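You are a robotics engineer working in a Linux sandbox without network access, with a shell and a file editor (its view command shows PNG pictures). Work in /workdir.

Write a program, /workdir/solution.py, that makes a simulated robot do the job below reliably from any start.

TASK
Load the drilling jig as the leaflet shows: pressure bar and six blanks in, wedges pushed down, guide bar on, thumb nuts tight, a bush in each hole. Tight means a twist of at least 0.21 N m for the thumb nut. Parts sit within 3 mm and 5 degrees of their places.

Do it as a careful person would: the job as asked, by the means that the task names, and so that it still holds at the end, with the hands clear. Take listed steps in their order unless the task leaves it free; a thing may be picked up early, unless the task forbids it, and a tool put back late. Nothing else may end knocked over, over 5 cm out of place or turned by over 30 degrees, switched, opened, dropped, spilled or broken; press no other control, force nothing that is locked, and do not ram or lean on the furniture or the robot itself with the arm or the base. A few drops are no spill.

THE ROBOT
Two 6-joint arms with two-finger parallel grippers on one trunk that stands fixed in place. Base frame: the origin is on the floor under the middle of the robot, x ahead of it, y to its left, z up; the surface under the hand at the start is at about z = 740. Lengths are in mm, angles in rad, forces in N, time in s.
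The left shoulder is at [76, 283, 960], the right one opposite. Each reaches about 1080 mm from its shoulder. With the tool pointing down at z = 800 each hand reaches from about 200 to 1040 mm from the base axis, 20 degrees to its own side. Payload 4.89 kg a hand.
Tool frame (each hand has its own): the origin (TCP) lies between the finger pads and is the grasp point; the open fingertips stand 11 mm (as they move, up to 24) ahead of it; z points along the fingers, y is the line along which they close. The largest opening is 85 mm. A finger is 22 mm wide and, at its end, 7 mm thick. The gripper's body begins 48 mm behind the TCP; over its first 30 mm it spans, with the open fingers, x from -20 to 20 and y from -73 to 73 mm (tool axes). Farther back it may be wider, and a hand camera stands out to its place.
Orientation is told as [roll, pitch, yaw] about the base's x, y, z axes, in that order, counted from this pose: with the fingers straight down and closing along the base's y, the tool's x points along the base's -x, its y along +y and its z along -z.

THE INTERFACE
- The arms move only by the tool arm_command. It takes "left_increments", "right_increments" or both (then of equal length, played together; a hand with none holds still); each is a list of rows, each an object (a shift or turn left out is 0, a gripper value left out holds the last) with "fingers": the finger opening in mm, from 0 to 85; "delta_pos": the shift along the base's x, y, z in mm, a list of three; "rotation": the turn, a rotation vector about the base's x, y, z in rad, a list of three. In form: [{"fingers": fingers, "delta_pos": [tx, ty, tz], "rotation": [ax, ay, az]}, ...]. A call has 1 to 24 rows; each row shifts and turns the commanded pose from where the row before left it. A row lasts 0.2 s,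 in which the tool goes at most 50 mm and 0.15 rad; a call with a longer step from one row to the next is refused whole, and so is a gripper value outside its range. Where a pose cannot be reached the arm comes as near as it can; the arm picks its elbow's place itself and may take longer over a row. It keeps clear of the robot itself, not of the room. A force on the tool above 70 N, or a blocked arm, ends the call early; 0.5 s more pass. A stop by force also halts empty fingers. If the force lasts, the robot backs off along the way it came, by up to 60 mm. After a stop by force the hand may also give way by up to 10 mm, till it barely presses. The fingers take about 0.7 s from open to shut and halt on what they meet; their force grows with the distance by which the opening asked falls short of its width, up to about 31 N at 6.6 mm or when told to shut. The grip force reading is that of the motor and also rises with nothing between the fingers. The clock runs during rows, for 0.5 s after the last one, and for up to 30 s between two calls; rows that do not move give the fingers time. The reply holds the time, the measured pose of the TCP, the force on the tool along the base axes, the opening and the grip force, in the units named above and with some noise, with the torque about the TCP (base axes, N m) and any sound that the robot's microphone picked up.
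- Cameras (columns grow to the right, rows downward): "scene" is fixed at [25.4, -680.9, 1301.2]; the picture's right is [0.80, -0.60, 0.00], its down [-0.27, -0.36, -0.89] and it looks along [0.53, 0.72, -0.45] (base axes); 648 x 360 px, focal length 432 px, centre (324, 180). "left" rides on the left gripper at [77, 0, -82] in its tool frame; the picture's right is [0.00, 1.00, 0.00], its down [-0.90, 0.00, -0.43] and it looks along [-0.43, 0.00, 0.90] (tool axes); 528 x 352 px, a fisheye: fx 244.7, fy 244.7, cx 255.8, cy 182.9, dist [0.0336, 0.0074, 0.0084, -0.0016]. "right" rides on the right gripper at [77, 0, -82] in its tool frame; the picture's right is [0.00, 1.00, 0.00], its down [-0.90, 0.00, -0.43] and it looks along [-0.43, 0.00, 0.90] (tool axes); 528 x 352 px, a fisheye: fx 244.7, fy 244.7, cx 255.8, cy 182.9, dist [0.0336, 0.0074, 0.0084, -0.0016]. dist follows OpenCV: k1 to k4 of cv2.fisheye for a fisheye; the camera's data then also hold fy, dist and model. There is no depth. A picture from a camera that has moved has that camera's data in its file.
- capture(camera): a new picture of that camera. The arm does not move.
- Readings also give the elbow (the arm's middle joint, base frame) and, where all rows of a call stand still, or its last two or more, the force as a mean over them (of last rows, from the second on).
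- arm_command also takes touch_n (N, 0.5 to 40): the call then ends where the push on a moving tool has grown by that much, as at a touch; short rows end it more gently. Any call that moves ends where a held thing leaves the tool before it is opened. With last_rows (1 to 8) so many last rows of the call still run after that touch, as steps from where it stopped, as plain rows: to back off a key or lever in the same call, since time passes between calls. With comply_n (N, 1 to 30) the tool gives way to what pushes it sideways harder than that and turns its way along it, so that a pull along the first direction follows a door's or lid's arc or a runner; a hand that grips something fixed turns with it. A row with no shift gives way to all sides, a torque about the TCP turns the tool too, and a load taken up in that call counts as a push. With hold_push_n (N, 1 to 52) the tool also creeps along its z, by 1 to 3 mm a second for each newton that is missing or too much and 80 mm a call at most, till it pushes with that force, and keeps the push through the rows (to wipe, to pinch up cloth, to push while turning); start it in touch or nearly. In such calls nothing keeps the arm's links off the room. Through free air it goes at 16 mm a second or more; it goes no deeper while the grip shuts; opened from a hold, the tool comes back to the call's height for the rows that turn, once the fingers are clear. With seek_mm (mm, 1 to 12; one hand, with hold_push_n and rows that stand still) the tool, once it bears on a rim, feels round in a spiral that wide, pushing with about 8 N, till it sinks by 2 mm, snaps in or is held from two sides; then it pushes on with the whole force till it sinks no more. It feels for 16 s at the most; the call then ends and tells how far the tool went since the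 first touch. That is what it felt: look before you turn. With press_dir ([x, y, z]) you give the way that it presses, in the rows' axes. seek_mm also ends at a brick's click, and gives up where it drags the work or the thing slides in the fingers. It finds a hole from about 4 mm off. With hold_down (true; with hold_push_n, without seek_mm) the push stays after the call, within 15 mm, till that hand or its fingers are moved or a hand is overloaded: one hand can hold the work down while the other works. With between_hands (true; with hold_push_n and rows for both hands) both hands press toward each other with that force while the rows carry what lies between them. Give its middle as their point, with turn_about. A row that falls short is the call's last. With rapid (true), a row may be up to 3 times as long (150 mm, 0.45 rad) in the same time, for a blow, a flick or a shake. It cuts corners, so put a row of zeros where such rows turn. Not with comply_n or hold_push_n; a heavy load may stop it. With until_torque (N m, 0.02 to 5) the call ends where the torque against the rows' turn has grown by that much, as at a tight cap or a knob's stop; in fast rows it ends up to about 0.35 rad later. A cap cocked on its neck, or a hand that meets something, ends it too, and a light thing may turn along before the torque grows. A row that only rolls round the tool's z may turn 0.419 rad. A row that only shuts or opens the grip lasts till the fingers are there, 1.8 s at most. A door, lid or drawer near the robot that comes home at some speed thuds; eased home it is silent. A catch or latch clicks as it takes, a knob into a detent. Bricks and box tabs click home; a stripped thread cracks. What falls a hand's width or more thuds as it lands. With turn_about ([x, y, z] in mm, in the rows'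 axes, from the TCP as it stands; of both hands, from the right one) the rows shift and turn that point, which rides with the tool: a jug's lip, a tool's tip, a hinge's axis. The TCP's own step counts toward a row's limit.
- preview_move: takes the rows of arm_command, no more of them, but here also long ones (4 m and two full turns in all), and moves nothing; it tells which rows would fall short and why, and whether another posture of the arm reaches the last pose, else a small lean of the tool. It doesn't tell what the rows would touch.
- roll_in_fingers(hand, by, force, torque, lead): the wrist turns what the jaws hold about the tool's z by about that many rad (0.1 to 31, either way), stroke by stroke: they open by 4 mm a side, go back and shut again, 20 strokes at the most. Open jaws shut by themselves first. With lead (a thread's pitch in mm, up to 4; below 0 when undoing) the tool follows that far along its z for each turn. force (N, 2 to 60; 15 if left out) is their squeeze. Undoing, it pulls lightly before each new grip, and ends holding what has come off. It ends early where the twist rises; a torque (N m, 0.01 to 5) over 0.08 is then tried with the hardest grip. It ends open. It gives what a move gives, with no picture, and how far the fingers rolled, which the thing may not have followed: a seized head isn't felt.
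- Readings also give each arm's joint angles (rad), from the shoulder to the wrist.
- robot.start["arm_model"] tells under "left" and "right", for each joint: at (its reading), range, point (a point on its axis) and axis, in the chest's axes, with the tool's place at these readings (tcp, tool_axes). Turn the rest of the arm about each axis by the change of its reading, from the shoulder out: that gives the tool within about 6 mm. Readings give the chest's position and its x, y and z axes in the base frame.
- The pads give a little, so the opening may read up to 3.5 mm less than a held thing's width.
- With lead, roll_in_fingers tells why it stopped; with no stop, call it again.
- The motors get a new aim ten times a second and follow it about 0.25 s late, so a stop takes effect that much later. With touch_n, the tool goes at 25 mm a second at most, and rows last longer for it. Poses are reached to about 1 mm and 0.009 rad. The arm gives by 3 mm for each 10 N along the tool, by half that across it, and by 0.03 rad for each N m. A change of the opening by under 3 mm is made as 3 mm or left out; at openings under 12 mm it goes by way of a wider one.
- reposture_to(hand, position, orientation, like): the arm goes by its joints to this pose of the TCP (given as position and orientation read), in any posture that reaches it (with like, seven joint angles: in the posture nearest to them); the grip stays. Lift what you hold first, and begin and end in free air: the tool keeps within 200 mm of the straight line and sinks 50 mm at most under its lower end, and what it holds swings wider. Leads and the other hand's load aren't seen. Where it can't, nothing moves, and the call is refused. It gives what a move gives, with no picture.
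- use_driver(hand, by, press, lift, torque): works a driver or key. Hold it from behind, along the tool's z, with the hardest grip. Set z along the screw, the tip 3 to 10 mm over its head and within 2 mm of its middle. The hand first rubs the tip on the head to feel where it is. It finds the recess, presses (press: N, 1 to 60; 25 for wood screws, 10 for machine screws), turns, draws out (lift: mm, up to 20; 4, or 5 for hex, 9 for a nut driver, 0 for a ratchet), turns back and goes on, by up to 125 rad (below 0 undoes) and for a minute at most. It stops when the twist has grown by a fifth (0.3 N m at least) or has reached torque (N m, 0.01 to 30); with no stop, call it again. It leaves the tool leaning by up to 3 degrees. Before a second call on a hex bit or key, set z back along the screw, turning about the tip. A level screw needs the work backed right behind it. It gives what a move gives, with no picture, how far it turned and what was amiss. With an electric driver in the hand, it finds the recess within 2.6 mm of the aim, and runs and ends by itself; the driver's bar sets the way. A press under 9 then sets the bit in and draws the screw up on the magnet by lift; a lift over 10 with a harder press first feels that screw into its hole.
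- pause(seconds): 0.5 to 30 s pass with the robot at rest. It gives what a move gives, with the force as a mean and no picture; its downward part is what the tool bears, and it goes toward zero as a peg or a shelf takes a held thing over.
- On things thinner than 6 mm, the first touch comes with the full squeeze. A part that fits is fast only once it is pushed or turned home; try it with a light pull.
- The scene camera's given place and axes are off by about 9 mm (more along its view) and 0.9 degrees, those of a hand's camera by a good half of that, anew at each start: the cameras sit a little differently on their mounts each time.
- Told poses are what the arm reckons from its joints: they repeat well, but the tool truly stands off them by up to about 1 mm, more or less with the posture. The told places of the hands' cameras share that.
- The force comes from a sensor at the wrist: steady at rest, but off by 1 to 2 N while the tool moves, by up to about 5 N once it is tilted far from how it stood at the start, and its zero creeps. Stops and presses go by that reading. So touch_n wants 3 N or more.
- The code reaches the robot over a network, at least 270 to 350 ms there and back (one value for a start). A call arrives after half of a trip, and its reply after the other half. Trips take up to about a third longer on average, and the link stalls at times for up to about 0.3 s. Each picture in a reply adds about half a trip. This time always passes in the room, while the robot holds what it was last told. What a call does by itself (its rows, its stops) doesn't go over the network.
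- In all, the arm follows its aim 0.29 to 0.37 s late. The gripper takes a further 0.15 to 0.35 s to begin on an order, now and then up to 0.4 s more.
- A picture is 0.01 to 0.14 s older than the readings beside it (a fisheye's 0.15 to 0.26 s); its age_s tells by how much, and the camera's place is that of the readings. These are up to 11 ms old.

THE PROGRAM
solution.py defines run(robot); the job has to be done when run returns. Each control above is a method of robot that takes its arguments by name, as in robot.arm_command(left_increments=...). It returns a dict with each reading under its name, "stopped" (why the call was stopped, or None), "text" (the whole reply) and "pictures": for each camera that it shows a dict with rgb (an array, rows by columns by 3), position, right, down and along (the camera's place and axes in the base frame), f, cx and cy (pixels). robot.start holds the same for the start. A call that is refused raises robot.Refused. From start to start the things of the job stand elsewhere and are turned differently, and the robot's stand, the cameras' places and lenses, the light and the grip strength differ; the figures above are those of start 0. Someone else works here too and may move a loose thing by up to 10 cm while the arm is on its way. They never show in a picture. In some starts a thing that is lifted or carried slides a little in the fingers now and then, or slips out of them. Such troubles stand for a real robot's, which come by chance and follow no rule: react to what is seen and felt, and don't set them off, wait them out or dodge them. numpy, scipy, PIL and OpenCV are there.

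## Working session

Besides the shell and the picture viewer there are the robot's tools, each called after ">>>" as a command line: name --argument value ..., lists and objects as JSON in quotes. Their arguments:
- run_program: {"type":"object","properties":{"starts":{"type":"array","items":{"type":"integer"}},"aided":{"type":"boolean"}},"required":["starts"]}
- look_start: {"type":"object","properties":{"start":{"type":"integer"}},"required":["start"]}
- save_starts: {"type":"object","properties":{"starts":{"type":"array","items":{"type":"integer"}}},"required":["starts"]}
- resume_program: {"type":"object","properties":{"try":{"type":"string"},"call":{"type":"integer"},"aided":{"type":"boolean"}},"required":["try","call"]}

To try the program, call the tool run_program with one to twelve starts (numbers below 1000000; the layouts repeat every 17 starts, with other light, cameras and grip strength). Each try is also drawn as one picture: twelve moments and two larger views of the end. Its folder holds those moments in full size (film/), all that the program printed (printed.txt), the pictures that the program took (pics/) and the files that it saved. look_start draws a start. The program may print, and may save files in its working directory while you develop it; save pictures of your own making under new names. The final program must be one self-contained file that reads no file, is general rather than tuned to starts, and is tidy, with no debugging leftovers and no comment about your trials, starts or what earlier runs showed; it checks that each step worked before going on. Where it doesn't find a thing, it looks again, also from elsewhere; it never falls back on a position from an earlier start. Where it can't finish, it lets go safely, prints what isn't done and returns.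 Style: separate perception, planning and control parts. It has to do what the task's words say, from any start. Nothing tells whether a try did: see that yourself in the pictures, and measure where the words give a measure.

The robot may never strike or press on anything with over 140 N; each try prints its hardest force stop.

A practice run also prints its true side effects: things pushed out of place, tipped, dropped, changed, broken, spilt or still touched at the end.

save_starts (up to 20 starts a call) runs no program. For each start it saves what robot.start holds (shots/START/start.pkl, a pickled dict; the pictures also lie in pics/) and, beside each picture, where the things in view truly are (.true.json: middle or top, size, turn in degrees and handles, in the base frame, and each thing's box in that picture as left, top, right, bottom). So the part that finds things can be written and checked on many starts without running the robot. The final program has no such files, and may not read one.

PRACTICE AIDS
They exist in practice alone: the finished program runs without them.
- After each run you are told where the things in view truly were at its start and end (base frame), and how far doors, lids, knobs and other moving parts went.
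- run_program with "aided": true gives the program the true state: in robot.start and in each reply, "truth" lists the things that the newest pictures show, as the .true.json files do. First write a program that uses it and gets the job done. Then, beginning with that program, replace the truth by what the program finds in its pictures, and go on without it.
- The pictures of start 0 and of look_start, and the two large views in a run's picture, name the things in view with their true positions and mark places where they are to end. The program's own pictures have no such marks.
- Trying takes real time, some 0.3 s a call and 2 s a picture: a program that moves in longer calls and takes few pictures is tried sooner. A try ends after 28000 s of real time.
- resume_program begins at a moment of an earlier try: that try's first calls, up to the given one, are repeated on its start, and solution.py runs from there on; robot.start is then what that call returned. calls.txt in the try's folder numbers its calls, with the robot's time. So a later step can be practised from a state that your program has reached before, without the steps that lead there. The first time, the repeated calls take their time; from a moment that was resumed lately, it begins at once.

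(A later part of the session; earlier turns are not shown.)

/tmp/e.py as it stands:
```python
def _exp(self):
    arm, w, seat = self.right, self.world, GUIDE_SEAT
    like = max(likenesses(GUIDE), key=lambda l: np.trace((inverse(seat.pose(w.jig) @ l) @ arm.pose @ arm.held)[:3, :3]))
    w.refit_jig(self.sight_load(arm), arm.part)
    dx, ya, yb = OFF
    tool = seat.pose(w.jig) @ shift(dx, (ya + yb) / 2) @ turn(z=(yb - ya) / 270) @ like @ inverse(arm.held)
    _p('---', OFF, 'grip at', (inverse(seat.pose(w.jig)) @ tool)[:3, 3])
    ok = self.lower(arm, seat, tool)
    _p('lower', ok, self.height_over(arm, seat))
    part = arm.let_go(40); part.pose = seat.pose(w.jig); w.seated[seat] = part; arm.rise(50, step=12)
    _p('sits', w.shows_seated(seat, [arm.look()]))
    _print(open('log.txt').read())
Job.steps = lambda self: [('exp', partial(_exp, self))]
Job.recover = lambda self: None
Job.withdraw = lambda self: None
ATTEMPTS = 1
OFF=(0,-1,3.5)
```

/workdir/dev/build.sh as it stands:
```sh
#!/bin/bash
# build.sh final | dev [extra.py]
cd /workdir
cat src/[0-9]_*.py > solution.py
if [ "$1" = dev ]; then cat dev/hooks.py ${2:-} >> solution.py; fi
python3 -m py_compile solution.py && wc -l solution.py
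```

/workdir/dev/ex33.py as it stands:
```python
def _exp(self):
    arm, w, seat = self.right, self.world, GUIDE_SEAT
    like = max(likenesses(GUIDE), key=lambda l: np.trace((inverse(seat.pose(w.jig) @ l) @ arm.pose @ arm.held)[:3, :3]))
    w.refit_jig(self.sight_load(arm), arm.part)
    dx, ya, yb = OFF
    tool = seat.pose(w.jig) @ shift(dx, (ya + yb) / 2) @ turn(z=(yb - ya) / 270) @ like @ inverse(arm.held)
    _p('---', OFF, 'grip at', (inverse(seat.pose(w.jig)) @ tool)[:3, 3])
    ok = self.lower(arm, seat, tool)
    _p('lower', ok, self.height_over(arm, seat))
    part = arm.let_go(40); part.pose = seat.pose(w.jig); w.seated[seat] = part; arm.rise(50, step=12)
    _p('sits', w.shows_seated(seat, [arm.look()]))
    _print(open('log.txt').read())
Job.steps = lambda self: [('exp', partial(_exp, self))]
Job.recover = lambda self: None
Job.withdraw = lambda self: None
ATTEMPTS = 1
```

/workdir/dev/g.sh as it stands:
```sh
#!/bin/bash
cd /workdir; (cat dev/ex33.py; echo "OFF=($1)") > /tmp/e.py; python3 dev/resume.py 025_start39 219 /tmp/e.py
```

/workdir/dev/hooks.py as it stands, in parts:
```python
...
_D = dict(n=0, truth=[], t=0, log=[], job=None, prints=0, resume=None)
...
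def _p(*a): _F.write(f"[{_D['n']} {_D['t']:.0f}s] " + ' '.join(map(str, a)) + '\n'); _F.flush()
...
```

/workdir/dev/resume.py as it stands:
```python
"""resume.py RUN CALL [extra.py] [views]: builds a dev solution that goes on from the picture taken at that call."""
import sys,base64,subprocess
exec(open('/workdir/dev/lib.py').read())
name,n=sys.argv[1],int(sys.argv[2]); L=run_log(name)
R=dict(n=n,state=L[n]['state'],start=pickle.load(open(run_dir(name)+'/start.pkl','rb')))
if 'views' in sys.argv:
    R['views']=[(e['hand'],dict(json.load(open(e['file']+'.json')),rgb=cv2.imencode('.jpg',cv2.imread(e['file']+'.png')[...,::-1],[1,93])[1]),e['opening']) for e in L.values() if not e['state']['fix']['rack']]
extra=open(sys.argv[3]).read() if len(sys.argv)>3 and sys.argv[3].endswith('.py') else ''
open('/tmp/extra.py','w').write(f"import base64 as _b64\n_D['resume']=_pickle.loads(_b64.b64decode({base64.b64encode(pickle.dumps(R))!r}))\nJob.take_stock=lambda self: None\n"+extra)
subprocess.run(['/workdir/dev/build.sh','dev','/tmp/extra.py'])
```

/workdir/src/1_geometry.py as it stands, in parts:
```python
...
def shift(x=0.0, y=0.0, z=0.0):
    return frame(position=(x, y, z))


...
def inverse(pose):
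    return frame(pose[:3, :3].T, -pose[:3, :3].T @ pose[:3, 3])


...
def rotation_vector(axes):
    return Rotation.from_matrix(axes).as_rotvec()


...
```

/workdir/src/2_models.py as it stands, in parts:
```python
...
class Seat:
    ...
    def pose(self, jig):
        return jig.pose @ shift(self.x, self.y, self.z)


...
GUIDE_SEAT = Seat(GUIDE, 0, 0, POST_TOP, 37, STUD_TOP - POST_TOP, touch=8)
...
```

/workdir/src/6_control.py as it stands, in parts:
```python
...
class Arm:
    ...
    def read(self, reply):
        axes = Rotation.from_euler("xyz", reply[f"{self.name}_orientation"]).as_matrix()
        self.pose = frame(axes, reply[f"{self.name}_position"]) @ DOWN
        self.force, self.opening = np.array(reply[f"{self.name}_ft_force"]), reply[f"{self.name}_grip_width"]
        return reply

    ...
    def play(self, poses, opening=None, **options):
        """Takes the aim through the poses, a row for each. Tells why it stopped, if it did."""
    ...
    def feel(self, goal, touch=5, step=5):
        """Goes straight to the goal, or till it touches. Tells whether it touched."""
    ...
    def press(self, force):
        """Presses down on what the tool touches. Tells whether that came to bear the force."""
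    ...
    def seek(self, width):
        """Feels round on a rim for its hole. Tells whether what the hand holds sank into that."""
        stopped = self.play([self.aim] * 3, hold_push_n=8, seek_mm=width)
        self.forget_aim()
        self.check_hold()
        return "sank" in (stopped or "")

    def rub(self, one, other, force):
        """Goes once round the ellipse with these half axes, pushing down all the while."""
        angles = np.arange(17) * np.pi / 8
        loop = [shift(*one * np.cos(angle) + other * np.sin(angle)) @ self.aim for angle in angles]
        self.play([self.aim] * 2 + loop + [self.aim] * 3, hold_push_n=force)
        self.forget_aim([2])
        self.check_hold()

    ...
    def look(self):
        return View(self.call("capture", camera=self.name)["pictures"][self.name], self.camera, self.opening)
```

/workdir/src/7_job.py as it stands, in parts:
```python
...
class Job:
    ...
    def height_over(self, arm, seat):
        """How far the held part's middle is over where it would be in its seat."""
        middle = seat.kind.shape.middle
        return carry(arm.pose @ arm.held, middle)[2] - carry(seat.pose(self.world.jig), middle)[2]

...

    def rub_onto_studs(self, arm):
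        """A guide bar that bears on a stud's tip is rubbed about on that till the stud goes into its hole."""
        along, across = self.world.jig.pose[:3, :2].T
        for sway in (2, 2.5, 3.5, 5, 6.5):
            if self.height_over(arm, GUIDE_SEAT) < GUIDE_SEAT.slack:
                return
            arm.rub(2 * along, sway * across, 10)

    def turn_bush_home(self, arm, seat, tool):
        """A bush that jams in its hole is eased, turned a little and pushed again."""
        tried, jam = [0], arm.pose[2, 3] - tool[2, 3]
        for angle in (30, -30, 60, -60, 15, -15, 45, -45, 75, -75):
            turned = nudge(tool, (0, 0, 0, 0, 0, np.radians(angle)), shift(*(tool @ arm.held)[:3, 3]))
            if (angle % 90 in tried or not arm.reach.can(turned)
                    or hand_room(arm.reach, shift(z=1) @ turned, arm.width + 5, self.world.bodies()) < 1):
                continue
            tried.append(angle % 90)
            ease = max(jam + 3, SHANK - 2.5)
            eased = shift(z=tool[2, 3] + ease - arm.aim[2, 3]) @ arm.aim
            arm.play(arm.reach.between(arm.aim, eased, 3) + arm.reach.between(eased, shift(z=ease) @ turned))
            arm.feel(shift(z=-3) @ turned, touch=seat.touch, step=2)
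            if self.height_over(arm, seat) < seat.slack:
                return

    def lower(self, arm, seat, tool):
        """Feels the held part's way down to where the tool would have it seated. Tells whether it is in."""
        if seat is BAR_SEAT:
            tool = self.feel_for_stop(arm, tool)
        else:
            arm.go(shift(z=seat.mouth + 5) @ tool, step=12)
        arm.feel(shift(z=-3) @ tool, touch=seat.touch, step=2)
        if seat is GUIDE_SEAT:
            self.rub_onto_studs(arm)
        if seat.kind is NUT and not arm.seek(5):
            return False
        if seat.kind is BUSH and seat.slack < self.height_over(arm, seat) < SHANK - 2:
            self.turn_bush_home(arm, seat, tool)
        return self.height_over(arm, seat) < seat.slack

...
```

```bash
cd /workdir; python3 - <<'E'
p='src/7_job.py'; s=open(p).read()
s=s.replace('''            arm.rub(2 * along, sway * across, 10)
''','''            arm.rub(2 * along, sway * across, 10)
            arm.feel(shift(z=-3 - self.height_over(arm, GUIDE_SEAT)) @ arm.aim, step=2)
''').replace("for sway in (2, 2.5, 3.5, 5, 6.5):","for sway in (2.5, 3.5, 5, 6.5):")
open(p,'w').write(s)
E
dev/g.sh 0,3.5,-1
```

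```text
1795 solution.py
```

>>> resume_program --try "runs/025_start39" --call 219

```text
start 39: the program ran to its end; ended at 620 s after 14 calls; force stops 0; side effects: none; picture: runs/034_start39/film.png
truly, at the start (base frame, mm): pressure bar middle [409.0, -104.0, 765.0], turned 174.0 degrees; guide bar middle [672.0, -249.0, 748.0], turned 2.0 degrees; slat blank middle [625.0, 289.0, 806.0], turned -117.0 degrees; slat blank middle [668.0, 267.0, 806.0], turned -117.0 degrees; slat blank middle [710.0, 245.0, 806.0], turned -117.0 degrees; slat blank middle [753.0, 223.0, 806.0], turned -117.0 degrees; slat blank middle [685.0, 195.0, 806.0], turned -117.0 degrees; slat blank middle [727.0, 173.0, 806.0], turned -117.0 degrees; clamping wedge middle [599.0, 239.0, 786.0], turned -117.0 degrees; clamping wedge middle [642.0, 217.0, 786.0], turned -117.0 degrees; drill bush middle [807.0, -91.0, 753.0], turned 173.0 degrees; drill bush middle [671.0, -413.0, 753.0], turned -92.0 degrees; drill bush middle [459.0, -234.0, 753.0], turned 174.0 degrees; drill bush middle [567.0, -125.0, 753.0], turned 55.0 degrees; drill bush middle [758.0, -182.0, 753.0], turned 86.0 degrees; drill bush middle [786.0, 65.0, 753.0], turned -56.0 degrees
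truly, at the end (base frame, mm): pressure bar middle [667.0, -31.0, 785.0], turned -90.0 degrees; guide bar middle [691.0, -31.0, 903.0], turned 89.0 degrees; slat blank middle [688.0, 21.0, 820.0], turned -90.0 degrees; slat blank middle [688.0, 55.0, 820.0], turned -90.0 degrees; slat blank middle [688.0, -13.0, 820.0], turned -90.0 degrees; slat blank middle [688.0, -115.0, 820.0], turned -90.0 degrees; slat blank middle [688.0, -47.0, 820.0], turned -90.0 degrees; slat blank middle [688.0, -81.0, 820.0], turned -90.0 degrees; clamping wedge middle [653.0, -81.0, 806.0], turned -90.0 degrees; clamping wedge middle [653.0, 20.0, 806.0], turned -90.0 degrees; drill bush middle [807.0, -91.0, 753.0], turned 173.0 degrees; drill bush middle [671.0, -413.0, 753.0], turned -92.0 degrees; drill bush middle [459.0, -234.0, 753.0], turned 174.0 degrees; drill bush middle [567.0, -125.0, 753.0], turned 55.0 degrees; drill bush middle [758.0, -182.0, 753.0], turned 86.0 degrees; drill bush middle [786.0, 65.0, 753.0], turned -56.0 degrees
[220 0s]    held guide bar 0.86 w29.9 F[ 0.5 -0.1 -3.7] T[-12.   7.   1.]  
[220 0s]    jig 0.35 [688.6 -30.6 740.1] -90.1
[220 0s] --- (0, 3.5, -1) grip at [34.3  0.7 26. ]
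[222 587s]    feel True rest[-0.6  1.1 15.3] rot[ 0.5 -0.   0.3] F[-0.1  3.8 -1.6] w29.9
[223 593s]    rub [690.1 -29.2 893.1] -91.1 F[0.7 3.8 5.8] T[ 6. -1.  2.]
[224 594s]    feel True rest[-0.1  1.1 15.7] rot[ 0.5 -0.  -0. ] F[ 0.8  0.9 -1.9] w29.9
[225 600s]    rub [690.3 -29.2 893.1] -91.1 F[-0.9  1.9  7.8] T[23.  4.  2.]
[226 601s]    feel True rest[-0.2  1.1 15.7] rot[ 0.5 -0.4  0. ] F[ 0.5  0.4 -3. ] w29.9
[227 606s]    rub [690.2 -29.2 892.7] -91.0 F[-0.1  3.2  6.5] T[ 6. -2.  7.]
[228 608s]    feel True rest[-0.   1.2 15.3] rot[ 0.4 -0.1  0.1] F[ 0.9  0.4 -2.8] w29.9
[229 613s]    rub [690.7 -29.1 892.4] -91.0 F[-0.7  2.5  8.3] T[12.  8.  2.]
[230 615s]    feel True rest[ 0.4  1.3 14.9] rot[ 0.4 -0.3  0.1] F[ 3.4  2.2 -3. ] w29.9
[230 615s] lower False 11.884667199744058
[233 619s]    fit1 guide bar 0.56 d[0.8 0.8 0.9] r[-0.  -0.7 -0.5] 
[233 619s] sits True

233 end; cpu 1 seated 10
```

```bash
cd /workdir; dev/g.sh 2.8,0,0
```

```text
1795 solution.py
```

>>> resume_program --try "runs/025_start39" --call 219

```text
start 39: the program ran to its end; ended at 618 s after 14 calls; force stops 0; side effects: none; picture: runs/035_start39/film.png
truly, at the start (base frame, mm): pressure bar middle [409.0, -104.0, 765.0], turned 174.0 degrees; guide bar middle [672.0, -249.0, 748.0], turned 2.0 degrees; slat blank middle [625.0, 289.0, 806.0], turned -117.0 degrees; slat blank middle [668.0, 267.0, 806.0], turned -117.0 degrees; slat blank middle [710.0, 245.0, 806.0], turned -117.0 degrees; slat blank middle [753.0, 223.0, 806.0], turned -117.0 degrees; slat blank middle [685.0, 195.0, 806.0], turned -117.0 degrees; slat blank middle [727.0, 173.0, 806.0], turned -117.0 degrees; clamping wedge middle [599.0, 239.0, 786.0], turned -117.0 degrees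; clamping wedge middle [642.0, 217.0, 786.0], turned -117.0 degrees; drill bush middle [807.0, -91.0, 753.0], turned 173.0 degrees; drill bush middle [671.0, -413.0, 753.0], turned -92.0 degrees; drill bush middle [459.0, -234.0, 753.0], turned 174.0 degrees; drill bush middle [567.0, -125.0, 753.0], turned 55.0 degrees; drill bush middle [758.0, -182.0, 753.0], turned 86.0 degrees; drill bush middle [786.0, 65.0, 753.0], turned -56.0 degrees
truly, at the end (base frame, mm): pressure bar middle [667.0, -31.0, 785.0], turned -90.0 degrees; guide bar middle [689.0, -35.0, 914.0], turned 90.0 degrees; slat blank middle [688.0, 21.0, 820.0], turned -90.0 degrees; slat blank middle [688.0, 55.0, 820.0], turned -90.0 degrees; slat blank middle [688.0, -13.0, 820.0], turned -90.0 degrees; slat blank middle [688.0, -115.0, 820.0], turned -90.0 degrees; slat blank middle [688.0, -47.0, 820.0], turned -90.0 degrees; slat blank middle [688.0, -81.0, 820.0], turned -90.0 degrees; clamping wedge middle [653.0, -81.0, 806.0], turned -90.0 degrees; clamping wedge middle [653.0, 20.0, 806.0], turned -90.0 degrees; drill bush middle [807.0, -91.0, 753.0], turned 173.0 degrees; drill bush middle [671.0, -413.0, 753.0], turned -92.0 degrees; drill bush middle [459.0, -234.0, 753.0], turned 174.0 degrees; drill bush middle [567.0, -125.0, 753.0], turned 55.0 degrees; drill bush middle [758.0, -182.0, 753.0], turned 86.0 degrees; drill bush middle [786.0, 65.0, 753.0], turned -56.0 degrees
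[220 0s]    held guide bar 0.86 w29.9 F[ 0.5 -0.1 -3.7] T[-12.   7.   1.]  
[220 0s]    jig 0.35 [688.6 -30.6 740.1] -90.1
[220 0s] --- (2.8, 0, 0) grip at [37.1  0.  26. ]
[222 586s]    feel True rest[-0.1 -0.1 29. ] rot[-0.1 -0.1 -0.1] F[ 0.1  0.3 -1.8] w29.9
[223 591s]    rub [688.5 -33.4 906.5] -90.2 F[-1.  -1.   5.1] T[-3. 14.  0.]
[224 593s]    feel True rest[-0.5 -0.1 29. ] rot[ 0.2 -0.1 -0.1] F[-0.1  0.2 -1.7] w29.9
[225 598s]    rub [688.6 -33.5 906.4] -90.2 F[-2.1 -1.4  5.1] T[ 0. 13.  4.]
[226 600s]    feel True rest[-0.4 -0.1 28.9] rot[ 0.2 -0.1 -0.1] F[ 0.2 -0.2 -3.1] w29.9
[227 605s]    rub [688.7 -33.6 906.1] -90.2 F[-3.2 -1.6  6.9] T[-5. 11.  4.]
[228 607s]    feel True rest[-0.3 -0.3 28.7] rot[ 0.2 -0.1 -0.1] F[-0.1  0.3 -2.3] w29.9
[229 612s]    rub [688.4 -33.6 905.8] -90.2 F[-2.3 -3.2  7. ] T[-1. 11.  4.]
[230 614s]    feel True rest[-0.6 -0.3 28.3] rot[ 0.2 -0.1 -0.1] F[ 0.5  0.1 -3. ] w29.9
[230 614s] lower False 25.34697666713828
[233 618s]    fit1 guide bar 0.31 d[-2.5  0.5  0.1] r[ 0.1 -0.1 -0.1] 
[233 618s] sits True

233 end; cpu 0 seated 10
```

```bash
cd /workdir; cat >> dev/ex33.py <<'E'
def _seeking(self, arm):
    for k in range(3):
        if self.height_over(arm, GUIDE_SEAT) < GUIDE_SEAT.slack: return
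        arm.seek(8)
E
cat > dev/g.sh <<'E'
#!/bin/bash
cd /workdir; (cat dev/ex33.py; echo "OFF=($1)"; echo "$2") > /tmp/e.py; python3 dev/resume.py 025_start39 219 /tmp/e.py
E
dev/g.sh 2.8,0,0 "Job.rub_onto_studs=_seeking"
```

```text
1800 solution.py
```

>>> resume_program --try "runs/025_start39" --call 219

```text
start 39: the program ran to its end; ended at 599 s after 7 calls; force stops 0; side effects: none; picture: runs/036_start39/film.png
truly, at the start (base frame, mm): pressure bar middle [409.0, -104.0, 765.0], turned 174.0 degrees; guide bar middle [672.0, -249.0, 748.0], turned 2.0 degrees; slat blank middle [625.0, 289.0, 806.0], turned -117.0 degrees; slat blank middle [668.0, 267.0, 806.0], turned -117.0 degrees; slat blank middle [710.0, 245.0, 806.0], turned -117.0 degrees; slat blank middle [753.0, 223.0, 806.0], turned -117.0 degrees; slat blank middle [685.0, 195.0, 806.0], turned -117.0 degrees; slat blank middle [727.0, 173.0, 806.0], turned -117.0 degrees; clamping wedge middle [599.0, 239.0, 786.0], turned -117.0 degrees; clamping wedge middle [642.0, 217.0, 786.0], turned -117.0 degrees; drill bush middle [807.0, -91.0, 753.0], turned 173.0 degrees; drill bush middle [671.0, -413.0, 753.0], turned -92.0 degrees; drill bush middle [459.0, -234.0, 753.0], turned 174.0 degrees; drill bush middle [567.0, -125.0, 753.0], turned 55.0 degrees; drill bush middle [758.0, -182.0, 753.0], turned 86.0 degrees; drill bush middle [786.0, 65.0, 753.0], turned -56.0 degrees
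truly, at the end (base frame, mm): pressure bar middle [667.0, -31.0, 785.0], turned -90.0 degrees; guide bar middle [688.0, -31.0, 888.0], turned 90.0 degrees; slat blank middle [688.0, 21.0, 820.0], turned -90.0 degrees; slat blank middle [688.0, 55.0, 820.0], turned -90.0 degrees; slat blank middle [688.0, -13.0, 820.0], turned -90.0 degrees; slat blank middle [688.0, -115.0, 820.0], turned -90.0 degrees; slat blank middle [688.0, -47.0, 820.0], turned -90.0 degrees; slat blank middle [688.0, -81.0, 820.0], turned -90.0 degrees; clamping wedge middle [653.0, -81.0, 806.0], turned -90.0 degrees; clamping wedge middle [653.0, 20.0, 806.0], turned -90.0 degrees; drill bush middle [807.0, -91.0, 753.0], turned 173.0 degrees; drill bush middle [671.0, -413.0, 753.0], turned -92.0 degrees; drill bush middle [459.0, -234.0, 753.0], turned 174.0 degrees; drill bush middle [567.0, -125.0, 753.0], turned 55.0 degrees; drill bush middle [758.0, -182.0, 753.0], turned 86.0 degrees; drill bush middle [786.0, 65.0, 753.0], turned -56.0 degrees
[220 0s]    held guide bar 0.86 w29.9 F[ 0.5 -0.1 -3.7] T[-12.   7.   1.]  
[220 0s]    jig 0.35 [688.6 -30.6 740.1] -90.1
[220 0s] --- (2.8, 0, 0) grip at [37.1  0.  26. ]
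[222 586s]    feel True rest[-0.1 -0.1 29. ] rot[-0.1 -0.1 -0.1] F[ 0.1  0.7 -2.5] w29.9
[223 594s]    ! arm_command stopped in row 3 (right hand): it sank and bears again, or is held from two sides; the commanded pose is now the measured one ['the right tool went since the first touch: [-0.5, 3.7, -26.2]']
[223 594s]    seek True [687.9 -29.6 880.5] F[-0.4  0.  -2.2]
[223 594s] lower True 0.015786295233965575
[226 598s]    fit1 guide bar 0.94 d[-1.1  0.5 -0.3] r[-0.   0.2  0.4] 
[226 598s] sits True

226 end; cpu 0 seated 10
```

```bash
cd /workdir; dev/g.sh 0,3.5,-1 "Job.rub_onto_studs=_seeking"
```

```text
1800 solution.py
```

>>> resume_program --try "runs/025_start39" --call 219

```text
start 39: the program ran to its end; ended at 604 s after 7 calls; force stops 0; side effects: none; picture: runs/037_start39/film.png
truly, at the start (base frame, mm): pressure bar middle [409.0, -104.0, 765.0], turned 174.0 degrees; guide bar middle [672.0, -249.0, 748.0], turned 2.0 degrees; slat blank middle [625.0, 289.0, 806.0], turned -117.0 degrees; slat blank middle [668.0, 267.0, 806.0], turned -117.0 degrees; slat blank middle [710.0, 245.0, 806.0], turned -117.0 degrees; slat blank middle [753.0, 223.0, 806.0], turned -117.0 degrees; slat blank middle [685.0, 195.0, 806.0], turned -117.0 degrees; slat blank middle [727.0, 173.0, 806.0], turned -117.0 degrees; clamping wedge middle [599.0, 239.0, 786.0], turned -117.0 degrees; clamping wedge middle [642.0, 217.0, 786.0], turned -117.0 degrees; drill bush middle [807.0, -91.0, 753.0], turned 173.0 degrees; drill bush middle [671.0, -413.0, 753.0], turned -92.0 degrees; drill bush middle [459.0, -234.0, 753.0], turned 174.0 degrees; drill bush middle [567.0, -125.0, 753.0], turned 55.0 degrees; drill bush middle [758.0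, -182.0, 753.0], turned 86.0 degrees; drill bush middle [786.0, 65.0, 753.0], turned -56.0 degrees
truly, at the end (base frame, mm): pressure bar middle [667.0, -31.0, 785.0], turned -90.0 degrees; guide bar middle [698.0, -31.0, 888.0], turned 86.0 degrees; slat blank middle [688.0, 21.0, 820.0], turned -90.0 degrees; slat blank middle [688.0, 55.0, 820.0], turned -90.0 degrees; slat blank middle [688.0, -13.0, 820.0], turned -90.0 degrees; slat blank middle [688.0, -115.0, 820.0], turned -90.0 degrees; slat blank middle [688.0, -47.0, 820.0], turned -90.0 degrees; slat blank middle [688.0, -81.0, 820.0], turned -90.0 degrees; clamping wedge middle [653.0, -81.0, 806.0], turned -90.0 degrees; clamping wedge middle [653.0, 20.0, 806.0], turned -90.0 degrees; drill bush middle [807.0, -91.0, 753.0], turned 173.0 degrees; drill bush middle [671.0, -413.0, 753.0], turned -92.0 degrees; drill bush middle [459.0, -234.0, 753.0], turned 174.0 degrees; drill bush middle [567.0, -125.0, 753.0], turned 55.0 degrees; drill bush middle [758.0, -182.0, 753.0], turned 86.0 degrees; drill bush middle [786.0, 65.0, 753.0], turned -56.0 degrees
[220 0s]    held guide bar 0.86 w29.9 F[ 0.5 -0.1 -3.7] T[-12.   7.   1.]  
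[220 0s]    jig 0.35 [688.6 -30.6 740.1] -90.1
[220 0s] --- (0, 3.5, -1) grip at [34.3  0.7 26. ]
[222 587s]    feel True rest[-0.4  1.1 17.8] rot[ 0.4 -0.   0.3] F[-0.2  1.9 -4.3] w29.9
[223 600s]    ! arm_command stopped in row 3 (right hand): it sank and bears again, or is held from two sides; the commanded pose is now the measured one ['the right tool went since the first touch: [5.9, -0.3, -12.2]']
[223 600s]    seek True [697.3 -30.3 879.9] F[ 0.8  0.7 -2.6]
[223 600s] lower True -0.5708642378235709
[226 604s]    fit1 guide bar 0.31 d[ 3.3  0.  -0.1] r[-0.   0.1 -0.2] 
[226 604s] sits True

226 end; cpu 0 seated 10
```

```bash
cd /workdir; cat >> dev/ex33.py <<'E'
def _scan(self, arm):
    along, across = self.world.jig.pose[:3, :2].T
    def st(tag):
        arm.look(); T = [t for t in _D['truth'] if t['name'] == 'guide bar']
        _p(tag, (arm.pose @ arm.held)[:3, 3], np.degrees(rotation_vector((arm.pose @ inverse(p0))[:3, :3])), 'F', arm.force, 'T', arm.torque * 100, arm.opening, [{k: t[k] for k in t if k in ('centre', 'tilt', 'turn', 'yaw')} for t in T])
    p0 = arm.pose; st('start'); _p(_D['truth'][0])
    arm.press(7); st('pressed')
    for k in range(9):
        arm.play([shift(*across * -0.7) @ arm.aim] * 3); st(k)
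E
dev/g.sh 0,3.5,-1 "Job.rub_onto_studs=_scan"
```

```text
1809 solution.py
```

>>> resume_program --try "runs/025_start39" --call 219 --aided true

```text
start 39: the program ran to its end; ended at 616 s after 28 calls; force stops 0; side effects: none; picture: runs/038_start39/film.png
truly, at the start (base frame, mm): pressure bar middle [409.0, -104.0, 765.0], turned 174.0 degrees; guide bar middle [672.0, -249.0, 748.0], turned 2.0 degrees; slat blank middle [625.0, 289.0, 806.0], turned -117.0 degrees; slat blank middle [668.0, 267.0, 806.0], turned -117.0 degrees; slat blank middle [710.0, 245.0, 806.0], turned -117.0 degrees; slat blank middle [753.0, 223.0, 806.0], turned -117.0 degrees; slat blank middle [685.0, 195.0, 806.0], turned -117.0 degrees; slat blank middle [727.0, 173.0, 806.0], turned -117.0 degrees; clamping wedge middle [599.0, 239.0, 786.0], turned -117.0 degrees; clamping wedge middle [642.0, 217.0, 786.0], turned -117.0 degrees; drill bush middle [807.0, -91.0, 753.0], turned 173.0 degrees; drill bush middle [671.0, -413.0, 753.0], turned -92.0 degrees; drill bush middle [459.0, -234.0, 753.0], turned 174.0 degrees; drill bush middle [567.0, -125.0, 753.0], turned 55.0 degrees; drill bush middle [758.0, -182.0, 753.0], turned 86.0 degrees; drill bush middle [786.0, 65.0, 753.0], turned -56.0 degrees
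truly, at the end (base frame, mm): pressure bar middle [667.0, -31.0, 785.0], turned -90.0 degrees; guide bar middle [688.0, -30.0, 888.0], turned 90.0 degrees; slat blank middle [688.0, 21.0, 820.0], turned -90.0 degrees; slat blank middle [688.0, 55.0, 820.0], turned -90.0 degrees; slat blank middle [688.0, -13.0, 820.0], turned -90.0 degrees; slat blank middle [688.0, -115.0, 820.0], turned -90.0 degrees; slat blank middle [688.0, -47.0, 820.0], turned -90.0 degrees; slat blank middle [688.0, -81.0, 820.0], turned -90.0 degrees; clamping wedge middle [653.0, -81.0, 806.0], turned -90.0 degrees; clamping wedge middle [653.0, 20.0, 806.0], turned -90.0 degrees; drill bush middle [807.0, -91.0, 753.0], turned 173.0 degrees; drill bush middle [671.0, -413.0, 753.0], turned -92.0 degrees; drill bush middle [459.0, -234.0, 753.0], turned 174.0 degrees; drill bush middle [567.0, -125.0, 753.0], turned 55.0 degrees; drill bush middle [758.0, -182.0, 753.0], turned 86.0 degrees; drill bush middle [786.0, 65.0, 753.0], turned -56.0 degrees
[220 0s]    held guide bar 0.86 w29.9 F[ 0.5 -0.1 -3.7] T[-12.   7.   1.]  err[-0.4  0.5 -0.8] tilt0
[220 0s]    jig 0.35 [688.6 -30.6 740.1] -90.1
[220 0s] --- (0, 3.5, -1) grip at [34.3  0.7 26. ]
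[222 587s]    feel True rest[-0.5  1.1 15.3] rot[ 0.5 -0.1  0.3] F[ 0.8  1.  -2.4] w29.9
[223 587s] start [689.6 -29.2 893.1] [0. 0. 0.] F [ 0.8  1.  -2.4] T [2. 0. 4.] 29.9 [{'centre': [690.0, -31.0, 903.0], 'yaw': 89.0, 'tilt': 5}]
[223 587s] {'name': 'pressure bar', 'centre': [667.0, -31.0, 785.0], 'size': [215.0, 18.0, 50.0], 'yaw': -90.0, 'tilt': 1, 'foot_top_z': [760.0, 810.0]}
[225 591s]    press True tip 894.7 F[-3.2  0.8  7. ]
[226 591s] pressed [689.6 -29.3 893.2] [-0.1  0.2  0. ] F [-3.2  0.8  7. ] T [22. 13. 25.] 29.9 [{'centre': [690.0, -31.0, 903.0], 'yaw': 89.0, 'tilt': 5}]
[228 594s] 0 [689.5 -29.3 893.2] [-0.1  0.2  0. ] F [-0.1  2.6  6.5] T [23. 13. 25.] 29.9 [{'centre': [690.0, -31.0, 903.0], 'yaw': 89.0, 'tilt': 5}]
[230 596s] 1 [689.6 -29.3 893.1] [-0.1  0.   0. ] F [3.7 2.4 6.2] T [11. 10. 27.] 29.9 [{'centre': [690.0, -31.0, 903.0], 'yaw': 89.0, 'tilt': 5}]
[232 598s] 2 [689.6 -29.3 893.1] [-0.2 -0.1 -0.1] F [3.5 2.  5.9] T [19.  3. 27.] 29.9 [{'centre': [690.0, -31.0, 903.0], 'yaw': 89.0, 'tilt': 5}]
[234 600s] 3 [689.7 -29.3 893.1] [-0.2 -0.2 -0.1] F [6.1 3.6 5.2] T [22. -5. 24.] 29.9 [{'centre': [690.0, -31.0, 903.0], 'yaw': 89.0, 'tilt': 5}]
[236 602s] 4 [689.6 -29.3 893.1] [-0.2 -0.3 -0.1] F [7.3 1.5 5. ] T [19. -5. 26.] 29.9 [{'centre': [690.0, -31.0, 903.0], 'yaw': 89.0, 'tilt': 5}]
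[238 604s] 5 [689.6 -29.3 893.1] [-0.2 -0.5 -0.1] F [10.   3.5  4.5] T [14. -8. 24.] 29.9 [{'centre': [690.0, -31.0, 903.0], 'yaw': 89.0, 'tilt': 5}]
[240 606s] 6 [689.6 -29.3 893.1] [-0.2 -0.5 -0.1] F [9.6 3.4 4.6] T [ 16. -14.  26.] 29.9 [{'centre': [690.0, -31.0, 903.0], 'yaw': 89.0, 'tilt': 5}]
[242 608s] 7 [687.5 -29.6 889.5] [-0.7 -0.5  0.5] F [ 8.1  6.  -1.4] T [-13. -26.  56.] 29.9 [{'centre': [687.0, -31.0, 899.0], 'yaw': 90.0, 'tilt': 4}]
[244 610s] 8 [687.5 -29.6 889.3] [-0.7 -0.5  0.5] F [11.4  5.2 -2.1] T [ -5. -14.  53.] 29.9 [{'centre': [687.0, -31.0, 899.0], 'yaw': 90.0, 'tilt': 4}]
[244 610s] lower False 8.812769554650572
[247 615s]    fit1 guide bar 0.92 d[-1.1  1.3  0.1] r[-0.1  0.1 -0. ] err[-0.   0.7  0.6] tilt0
[247 615s] sits True

247 end; cpu 1 seated 10
```

```bash
cd /workdir; python3 - <<'E'
p='src/7_job.py'; s=open(p).read()
a=s.index('    def rub_onto_studs'); b=s.index('    def turn_bush_home')
s=s[:a]+'''    def rub_onto_studs(self, arm):
        """Rubs the guide bar lightly about on the studs' tips till it has sunk over both of them."""
        along, across = self.world.jig.pose[:3, :2].T
        for sway in (2.5, 3.5, 4.5, 6, 7.5, 9):
            arm.rub(min(sway, 4.5) * along, sway * across, 4)
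            if self.height_over(arm, GUIDE_SEAT) < 7:
                return

'''+s[b:]
s=s.replace('''        arm.feel(shift(z=-3) @ tool, touch=seat.touch, step=2)
        if seat is GUIDE_SEAT:
            self.rub_onto_studs(arm)
''','''        if seat is GUIDE_SEAT:
            self.rub_onto_studs(arm)
        arm.feel(shift(z=-3) @ tool, touch=seat.touch, step=2)
''')
open(p,'w').write(s)
E
sed -i "s/_print(open('log.txt').read())/_print(''.join(l for l in open('log.txt') if 'held' not in l and 'jig' not in l))/" dev/ex33.py
dev/g.sh 0,3.5,-1
```

```text
1808 solution.py
```

>>> resume_program --try "runs/025_start39" --call 219

```text
start 39: the program ran to its end; ended at 607 s after 9 calls; force stops 0; side effects: none; picture: runs/039_start39/film.png
truly, at the start (base frame, mm): pressure bar middle [409.0, -104.0, 765.0], turned 174.0 degrees; guide bar middle [672.0, -249.0, 748.0], turned 2.0 degrees; slat blank middle [625.0, 289.0, 806.0], turned -117.0 degrees; slat blank middle [668.0, 267.0, 806.0], turned -117.0 degrees; slat blank middle [710.0, 245.0, 806.0], turned -117.0 degrees; slat blank middle [753.0, 223.0, 806.0], turned -117.0 degrees; slat blank middle [685.0, 195.0, 806.0], turned -117.0 degrees; slat blank middle [727.0, 173.0, 806.0], turned -117.0 degrees; clamping wedge middle [599.0, 239.0, 786.0], turned -117.0 degrees; clamping wedge middle [642.0, 217.0, 786.0], turned -117.0 degrees; drill bush middle [807.0, -91.0, 753.0], turned 173.0 degrees; drill bush middle [671.0, -413.0, 753.0], turned -92.0 degrees; drill bush middle [459.0, -234.0, 753.0], turned 174.0 degrees; drill bush middle [567.0, -125.0, 753.0], turned 55.0 degrees; drill bush middle [758.0, -182.0, 753.0], turned 86.0 degrees; drill bush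 middle [786.0, 65.0, 753.0], turned -56.0 degrees
truly, at the end (base frame, mm): pressure bar middle [667.0, -31.0, 785.0], turned -90.0 degrees; guide bar middle [688.0, -31.0, 888.0], turned 90.0 degrees; slat blank middle [688.0, 21.0, 820.0], turned -90.0 degrees; slat blank middle [688.0, 55.0, 820.0], turned -90.0 degrees; slat blank middle [688.0, -13.0, 820.0], turned -90.0 degrees; slat blank middle [688.0, -115.0, 820.0], turned -90.0 degrees; slat blank middle [688.0, -47.0, 820.0], turned -90.0 degrees; slat blank middle [688.0, -81.0, 820.0], turned -90.0 degrees; clamping wedge middle [653.0, -81.0, 806.0], turned -90.0 degrees; clamping wedge middle [653.0, 20.0, 806.0], turned -90.0 degrees; drill bush middle [807.0, -91.0, 753.0], turned 173.0 degrees; drill bush middle [671.0, -413.0, 753.0], turned -92.0 degrees; drill bush middle [459.0, -234.0, 753.0], turned 174.0 degrees; drill bush middle [567.0, -125.0, 753.0], turned 55.0 degrees; drill bush middle [758.0, -182.0, 753.0], turned 86.0 degrees; drill bush middle [786.0, 65.0, 753.0], turned -56.0 degrees
[220 0s] --- (0, 3.5, -1) grip at [34.3  0.7 26. ]
[222 589s]    rub [688.2 -29.8 899.7] -90.2 F[-1.5  1.8 -2.2] T[-1. 11. 39.]
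[223 595s]    rub [688.3 -29.8 889.3] -90.3 F[-1.3  2.4 -3.1] T[-1. 12. 36.]
[224 600s]    rub [688.5 -29.8 880.5] -90.2 F[-2.5  1.4 -1.7] T[15. -1. 39.]
[225 602s]    feel True rest[-1.4  0.7  2.8] rot[ 0.3 -0.1  0.8] F[-0.9  0.6 -2.8] w29.9
[225 602s] lower True 0.015759309029476753
[228 606s]    fit1 guide bar 0.93 d[-0.8  0.5 -0.1] r[-0.1  0.1  0.1] 
[228 606s] sits True

228 end; cpu 0 seated 10
```

```bash
cd /workdir; dev/g.sh 2.8,0,0
```

```text
1808 solution.py
```

>>> resume_program --try "runs/025_start39" --call 219

```text
start 39: the program ran to its end; ended at 613 s after 10 calls; force stops 0; side effects: none; picture: runs/040_start39/film.png
truly, at the start (base frame, mm): pressure bar middle [409.0, -104.0, 765.0], turned 174.0 degrees; guide bar middle [672.0, -249.0, 748.0], turned 2.0 degrees; slat blank middle [625.0, 289.0, 806.0], turned -117.0 degrees; slat blank middle [668.0, 267.0, 806.0], turned -117.0 degrees; slat blank middle [710.0, 245.0, 806.0], turned -117.0 degrees; slat blank middle [753.0, 223.0, 806.0], turned -117.0 degrees; slat blank middle [685.0, 195.0, 806.0], turned -117.0 degrees; slat blank middle [727.0, 173.0, 806.0], turned -117.0 degrees; clamping wedge middle [599.0, 239.0, 786.0], turned -117.0 degrees; clamping wedge middle [642.0, 217.0, 786.0], turned -117.0 degrees; drill bush middle [807.0, -91.0, 753.0], turned 173.0 degrees; drill bush middle [671.0, -413.0, 753.0], turned -92.0 degrees; drill bush middle [459.0, -234.0, 753.0], turned 174.0 degrees; drill bush middle [567.0, -125.0, 753.0], turned 55.0 degrees; drill bush middle [758.0, -182.0, 753.0], turned 86.0 degrees; drill bush middle [786.0, 65.0, 753.0], turned -56.0 degrees
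truly, at the end (base frame, mm): pressure bar middle [667.0, -31.0, 785.0], turned -90.0 degrees; guide bar middle [688.0, -31.0, 888.0], turned 90.0 degrees; slat blank middle [688.0, 21.0, 820.0], turned -90.0 degrees; slat blank middle [688.0, 55.0, 820.0], turned -90.0 degrees; slat blank middle [688.0, -13.0, 820.0], turned -90.0 degrees; slat blank middle [688.0, -115.0, 820.0], turned -90.0 degrees; slat blank middle [688.0, -47.0, 820.0], turned -90.0 degrees; slat blank middle [688.0, -81.0, 820.0], turned -90.0 degrees; clamping wedge middle [653.0, -81.0, 806.0], turned -90.0 degrees; clamping wedge middle [653.0, 20.0, 806.0], turned -90.0 degrees; drill bush middle [807.0, -91.0, 753.0], turned 173.0 degrees; drill bush middle [671.0, -413.0, 753.0], turned -92.0 degrees; drill bush middle [459.0, -234.0, 753.0], turned 174.0 degrees; drill bush middle [567.0, -125.0, 753.0], turned 55.0 degrees; drill bush middle [758.0, -182.0, 753.0], turned 86.0 degrees; drill bush middle [786.0, 65.0, 753.0], turned -56.0 degrees
[220 0s] --- (2.8, 0, 0) grip at [37.1  0.  26. ]
[222 589s]    rub [689.1 -33.5 906.4] -90.3 F[ 0.1 -1.1  0.1] T[-8.  6. -2.]
[223 595s]    rub [687.6 -29.8 903.2] -90.2 F[-0.3  8.8 -1.1] T[-6.  9.  2.]
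[224 600s]    rub [687.5 -29.9 895. ] -90.1 F[-0.3  7.2 -1.4] T[27.  4. 10.]
[225 605s]    rub [687.6 -29.7 886.8] -89.9 F[-0.6  6.6 -1.3] T[30.  3.  6.]
[226 607s]    feel True rest[-1.   3.2  5.3] rot[ 0.6 -0.1  0.2] F[ 0.6  6.2 -4.9] w29.9
[226 607s] lower True 2.7226417356292814
[229 612s]    fit1 guide bar 0.93 d[-1.3  0.6 -0.1] r[0.  0.1 0.2] 
[229 612s] sits True

229 end; cpu 1 seated 10
```

```bash
cd /workdir; grep -h "fit[23] " runs/032_*/log.txt runs/025_*/log.txt | awk '{k=$4; s=($5=="bar"||$5=="nut")?$6:$5; if(k=="thumb")k="nut"; a[k]=a[k]" "s} END{for(k in a) print k, a[k]}'; echo; for r in runs/032_start5* runs/032_start4[16] runs/025_start4[37] runs/025_start52; do grep -A12 "PLAN guide bar 0" $r/log.txt | grep "fit1 guide" | tail -2 | head -1 | cut -c1-100; done; sed -n '/^\[48[0-9]/,/^\[51[0-9]/p' runs/032_start56/log.txt | cut -c1-200
```

```text
wedge  0.40 0.39 0.45 0.42 0.41 0.40 0.47 0.46 0.41 0.38 0.39 0.39 0.53 0.49
guide  0.70 0.70 0.69 0.69 0.69 0.68 0.73
nut  0.66 0.70 0.69 0.69 0.68 0.67 0.68 0.68 0.60 0.66 0.66 0.66 0.60 0.69
bush  0.80 0.79 0.79 0.75 0.76 0.75 0.81 0.81 0.78 0.79 0.79 0.77 0.80 0.77 0.79 0.76 0.74 0.72 0.83 0.81 0.83 0.80 0.81 0.79 0.81 0.79 0.78 0.77 0.77 0.76 0.80 0.77 0.81 0.78 0.78 0.77 0.82 0.83 0.82 0.80 0.81 0.81
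pressure  0.74 0.77 0.75 0.78 0.73 0.75 0.82
blank  0.74 0.71 0.72 0.70 0.75 0.75 0.69 0.61 0.73 0.70 0.68 0.75 0.72 0.69 0.71 0.71 0.66 0.72 0.68 0.61 0.66 0.65 0.66 0.73 0.73 0.64 0.68 0.70 0.74 0.75 0.69 0.66 0.71 0.68 0.71 0.73 0.72 0.66 0.71 0.72 0.76 0.78

[222 541s]    fit1 guide bar 0.95 d[0.3 0.3 0.2] r[ 0.  -0.   0.1] err[-0.6 -1.1  0.3] tilt0
[282 688s]    fit1 guide bar 0.94 d[-1.2 -0.5  0. ] r[-0.  -0.   0.1] err[0.4 0.1 0.7] tilt0
[235 587s]    fit1 guide bar 0.95 d[ 0.5 -0.5 -0.2] r[ 0. -0.  0.] err[-0.6 -1.   0. ] tilt0
[223 582s]    fit1 guide bar 0.94 d[-0.5 -0.3 -0.2] r[-0.   0.  -0.1] err[-0.1  0.7  0.4] tilt0
[222 597s]    fit1 guide bar 0.96 d[-0.   0.   0.2] r[-0.  -0.3  0. ] err[-0.  -0.1  1.1] tilt0
[220 585s]    fit1 guide bar 0.93 d[-0.   0.1  0. ] r[0.  0.4 0. ] err[-1.4  0.7  0.1] tilt0
[220 582s]    fit1 guide bar 0.96 d[ 0.   0.  -0.1] r[-0.   0.3 -0. ] err[-0.6  0.9 -0.1] tilt0
[481 1424s]    feel True rest[ 0.8 -0.6 19.5] rot[-0.   0.   0.1] F[ 0.5  0.3 -0.2] w17.6
[483 1426s]    held bush 0.53 w17.6 F[ 0.4  0.6 -0.2] T[-6.  5.  0.]  err[ 0.7 -0.2  2.4] tilt1
[483 1426s]    fit1 guide bar 0.80 d[-0.1 -0.2 -0. ] r[-0. -0.  0.] err[ 0.6 -0.   0.4] tilt0
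[485 1430s]    feel True rest[ 0.6  0.5 21.1] rot[-0.   0.   0.1] F[0.3 1.2 1.7] w17.6
[487 1432s]    held bush 0.56 w17.6 F[ 0.2  1.  -0.7] T[-12.   3.  -1.]  err[ 0.2 -0.4  2.6] tilt1
[487 1432s]    fit1 guide bar 0.79 d[0.1 0.2 0.1] r[-0. -0.  0.] err[0.7 0.2 0.5] tilt0
[489 1436s]    feel True rest[ 0.5  0.2 21.1] rot[-0.   0.   0.1] F[0.4 1.1 1.4] w17.6
[490 1438s] PRINT trouble: the bush does not go in
[492 1442s]    held bush 0.66 w17.6 F[-0.3  0.6  0. ] T[-6. -2.  3.]  err[ 0.2 -0.5  2.4] tilt1
[494 1447s]    feel True rest[-0.6  0.1  6.5] rot[0. 0. 0.] F[0.9 1.1 0.6] w17.6
[496 1452s] PLAN bush 51 right seat from [460. -80. 753.] cost 0.0 0.1 0.3 yaw 30>50 slant 0>0 open 32 28
[498 1454s]    fit1 bush 0.74 d[-0.1 -0.6  0. ] r[0. 0. 0.] err[1.9 0.4 0. ] tilt0
[500 1459s]    feel False rest[-0.1 -0.3 -0.1] rot[ 0.1 -0.  -0.1] F[0.  0.5 0.4] w31.6
[504 1467s]    held bush 0.46 w17.6 F[0.6 0.3 0.3] T[1. 8. 1.]  err[0.6 0.6 0.1] tilt0
[504 1467s]    fit1 guide bar 0.80 d[ 0.   0.  -0.1] r[-0. -0.  0.] err[0.7 0.3 0.4] tilt0
[506 1473s]    feel True rest[-0.2  0.1  5.3] rot[-0.2 -0.2 -0.1] F[0.4 1.3 1.8] w17.6
[509 1477s]    fit1 guide bar 0.81 d[ 0.  -0.3 -0.2] r[ 0.  0. -0.] err[ 0.8 -0.   0.2] tilt0
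[509 1477s]    fit1 bush 0.86 d[ 0.2 -0.1  0.1] r[-0.  -0.1  0. ] err[ 1.  -0.1 -0.2] tilt0
[509 1477s] PLAN bush 85 right seat from [ 672.1 -412.7  753. ] cost 0.0 0.2 0.4 yaw -80>-80 slant 0>0 open 32 28
[511 1484s]    fit1 bush 0.69 d[-0.5 -0.8  0. ] r[0. 0. 0.] err[ 0.6 -0.5  0. ] tilt0
```

```bash
cd /workdir; grep -n "PRINT" runs/032_start56/log.txt runs/032_start46/log.txt runs/032_start44/log.txt runs/032_start53/log.txt runs/032_start41/log.txt| cut -c1-220; sed -n '/^\[35[0-9]/,/^\[39[0-9]/p' runs/032_start46/log.txt | cut -c1-200
```

```text
runs/032_start56/log.txt:190:[354 1172s] PRINT trouble: the left arm did not arrive: stopped in row 5 (left hand): the held thing left the tool; the commanded pose is now the measured one
runs/032_start56/log.txt:270:[490 1438s] PRINT trouble: the bush does not go in
runs/032_start56/log.txt:308:[532 1534s] PRINT end; cpu 123 seated 18
runs/032_start46/log.txt:190:[348 1216s] PRINT trouble: the right arm did not arrive: stopped in row 9 (right hand): the held thing left the tool; the commanded pose is now the measured one
runs/032_start46/log.txt:230:[403 1348s] PRINT end; cpu 108 seated 18
runs/032_start44/log.txt:17:[55 152s] PRINT trouble: there is no room to grip the bush
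runs/032_start44/log.txt:18:[55 152s] PRINT trouble: there is no room to grip the bush
runs/032_start44/log.txt:19:[55 152s] PRINT trouble: there is no room to grip the bush
runs/032_start44/log.txt:20:[55 152s] PRINT trouble: there is no room to grip the bush
runs/032_start44/log.txt:21:[55 152s] PRINT trouble: there is no room to grip the bush
runs/032_start44/log.txt:22:[57 164s] PRINT not done: room made, pressure bar in place, blank in place, blank in place, blank in place, blank in place, blank in place, blank in place, pressure bar against the blanks, wed
runs/032_start44/log.txt:23:[57 164s] PRINT end; cpu 91 seated 0
runs/032_start53/log.txt:205:[351 1153s] PRINT end; cpu 100 seated 18
runs/032_start41/log.txt:214:[372 1212s] PRINT end; cpu 100 seated 18
[356 1232s] found bush 0.57[ 809. -149.]z0
[356 1232s]    foreign False [ 808.5 -148.5  748.7]
[356 1232s] PLAN bush  right put_aside from [ 808.5 -148.5  748.7] cost 0.8 0.1 0.1 yaw 46>45 slant 0>0 open 32 28
[358 1241s]    fit1 bush 0.56 d[-0.3 -0.3  0. ] r[ 0.  -0.8 -0.2] err[0.2 0.2 0.7] tilt77
[360 1246s]    feel False rest[-0.  -0.  -0.2] rot[ 0.   0.2 -0.1] F[ 0.  -0.2  0.6] w31.9
[364 1256s]    held bush 0.64 w17.9 F[ 0.   0.3 -0.5] T[-6. -1.  1.]  err[-0.4  0.   0.4] tilt77
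[366 1262s]    feel True rest[-0.5 -0.1  4.2] rot[ 0.1 -0.1 -0.1] F[-0.5 -0.2  0.2] w17.9
[368 1266s] PLAN bush  right put_aside from [ 460.  -140.   748.7] cost 0.7 0.3 0.4 yaw 45>40 slant 32>45 open 32 28
[370 1271s]    fit1 bush 0.65 d[ 3.  -2.9  0. ] r[ 0.  -6.2  1.4] err[-0.   0.1  0.7] tilt77
[372 1276s]    feel False rest[ 0.4  0.  -0.1] rot[-0.  0.  0.] F[-0.4  0.6  1.7] w32.5
[376 1285s]    held bush 0.86 w17.6 F[ 1.3 -1.7 -2.3] T[  6.  32. -26.] SLID d[1.2 0.  0. ] r[0. 0. 0.] err[-0.1 -0.2  0.9] tilt1
[378 1291s]    feel True rest[ 0.  -0.6  5.4] rot[ 0.2 -0.1 -0. ] F[ 1.6 -1.3 -0.8] w17.6
[380 1296s] PLAN bush 85 right seat from [ 460. -140.  753.] cost 0.0 0.1 0.4 yaw 20>50 slant 0>0 open 32 28
[382 1300s]    fit1 bush 0.71 d[ 0.4 -0.   0. ] r[0. 0. 0.] err[ 0.4 -0.   0. ] tilt0
[384 1305s]    feel False rest[ 0.4 -0.9  0.5] rot[-0.1  0.2 -0. ] F[ 0.  -0.1 -0.3] w32.5
[388 1313s]    held bush 0.45 w17.6 F[ 0.1 -0.3 -0.1] T[ 2. -1.  1.]  err[ 0.6 -0.1 -0.7] tilt2
[388 1313s]    fit1 guide bar 0.76 d[0.4 0.7 0.2] r[-0.  0. -0.] err[0.2 0.6 0.1] tilt0
[390 1318s]    feel True rest[ 0.6 -0.5 15.4] rot[ 0.1  0.  -0.1] F[ 0.3 -0.1  1. ] w17.6
```

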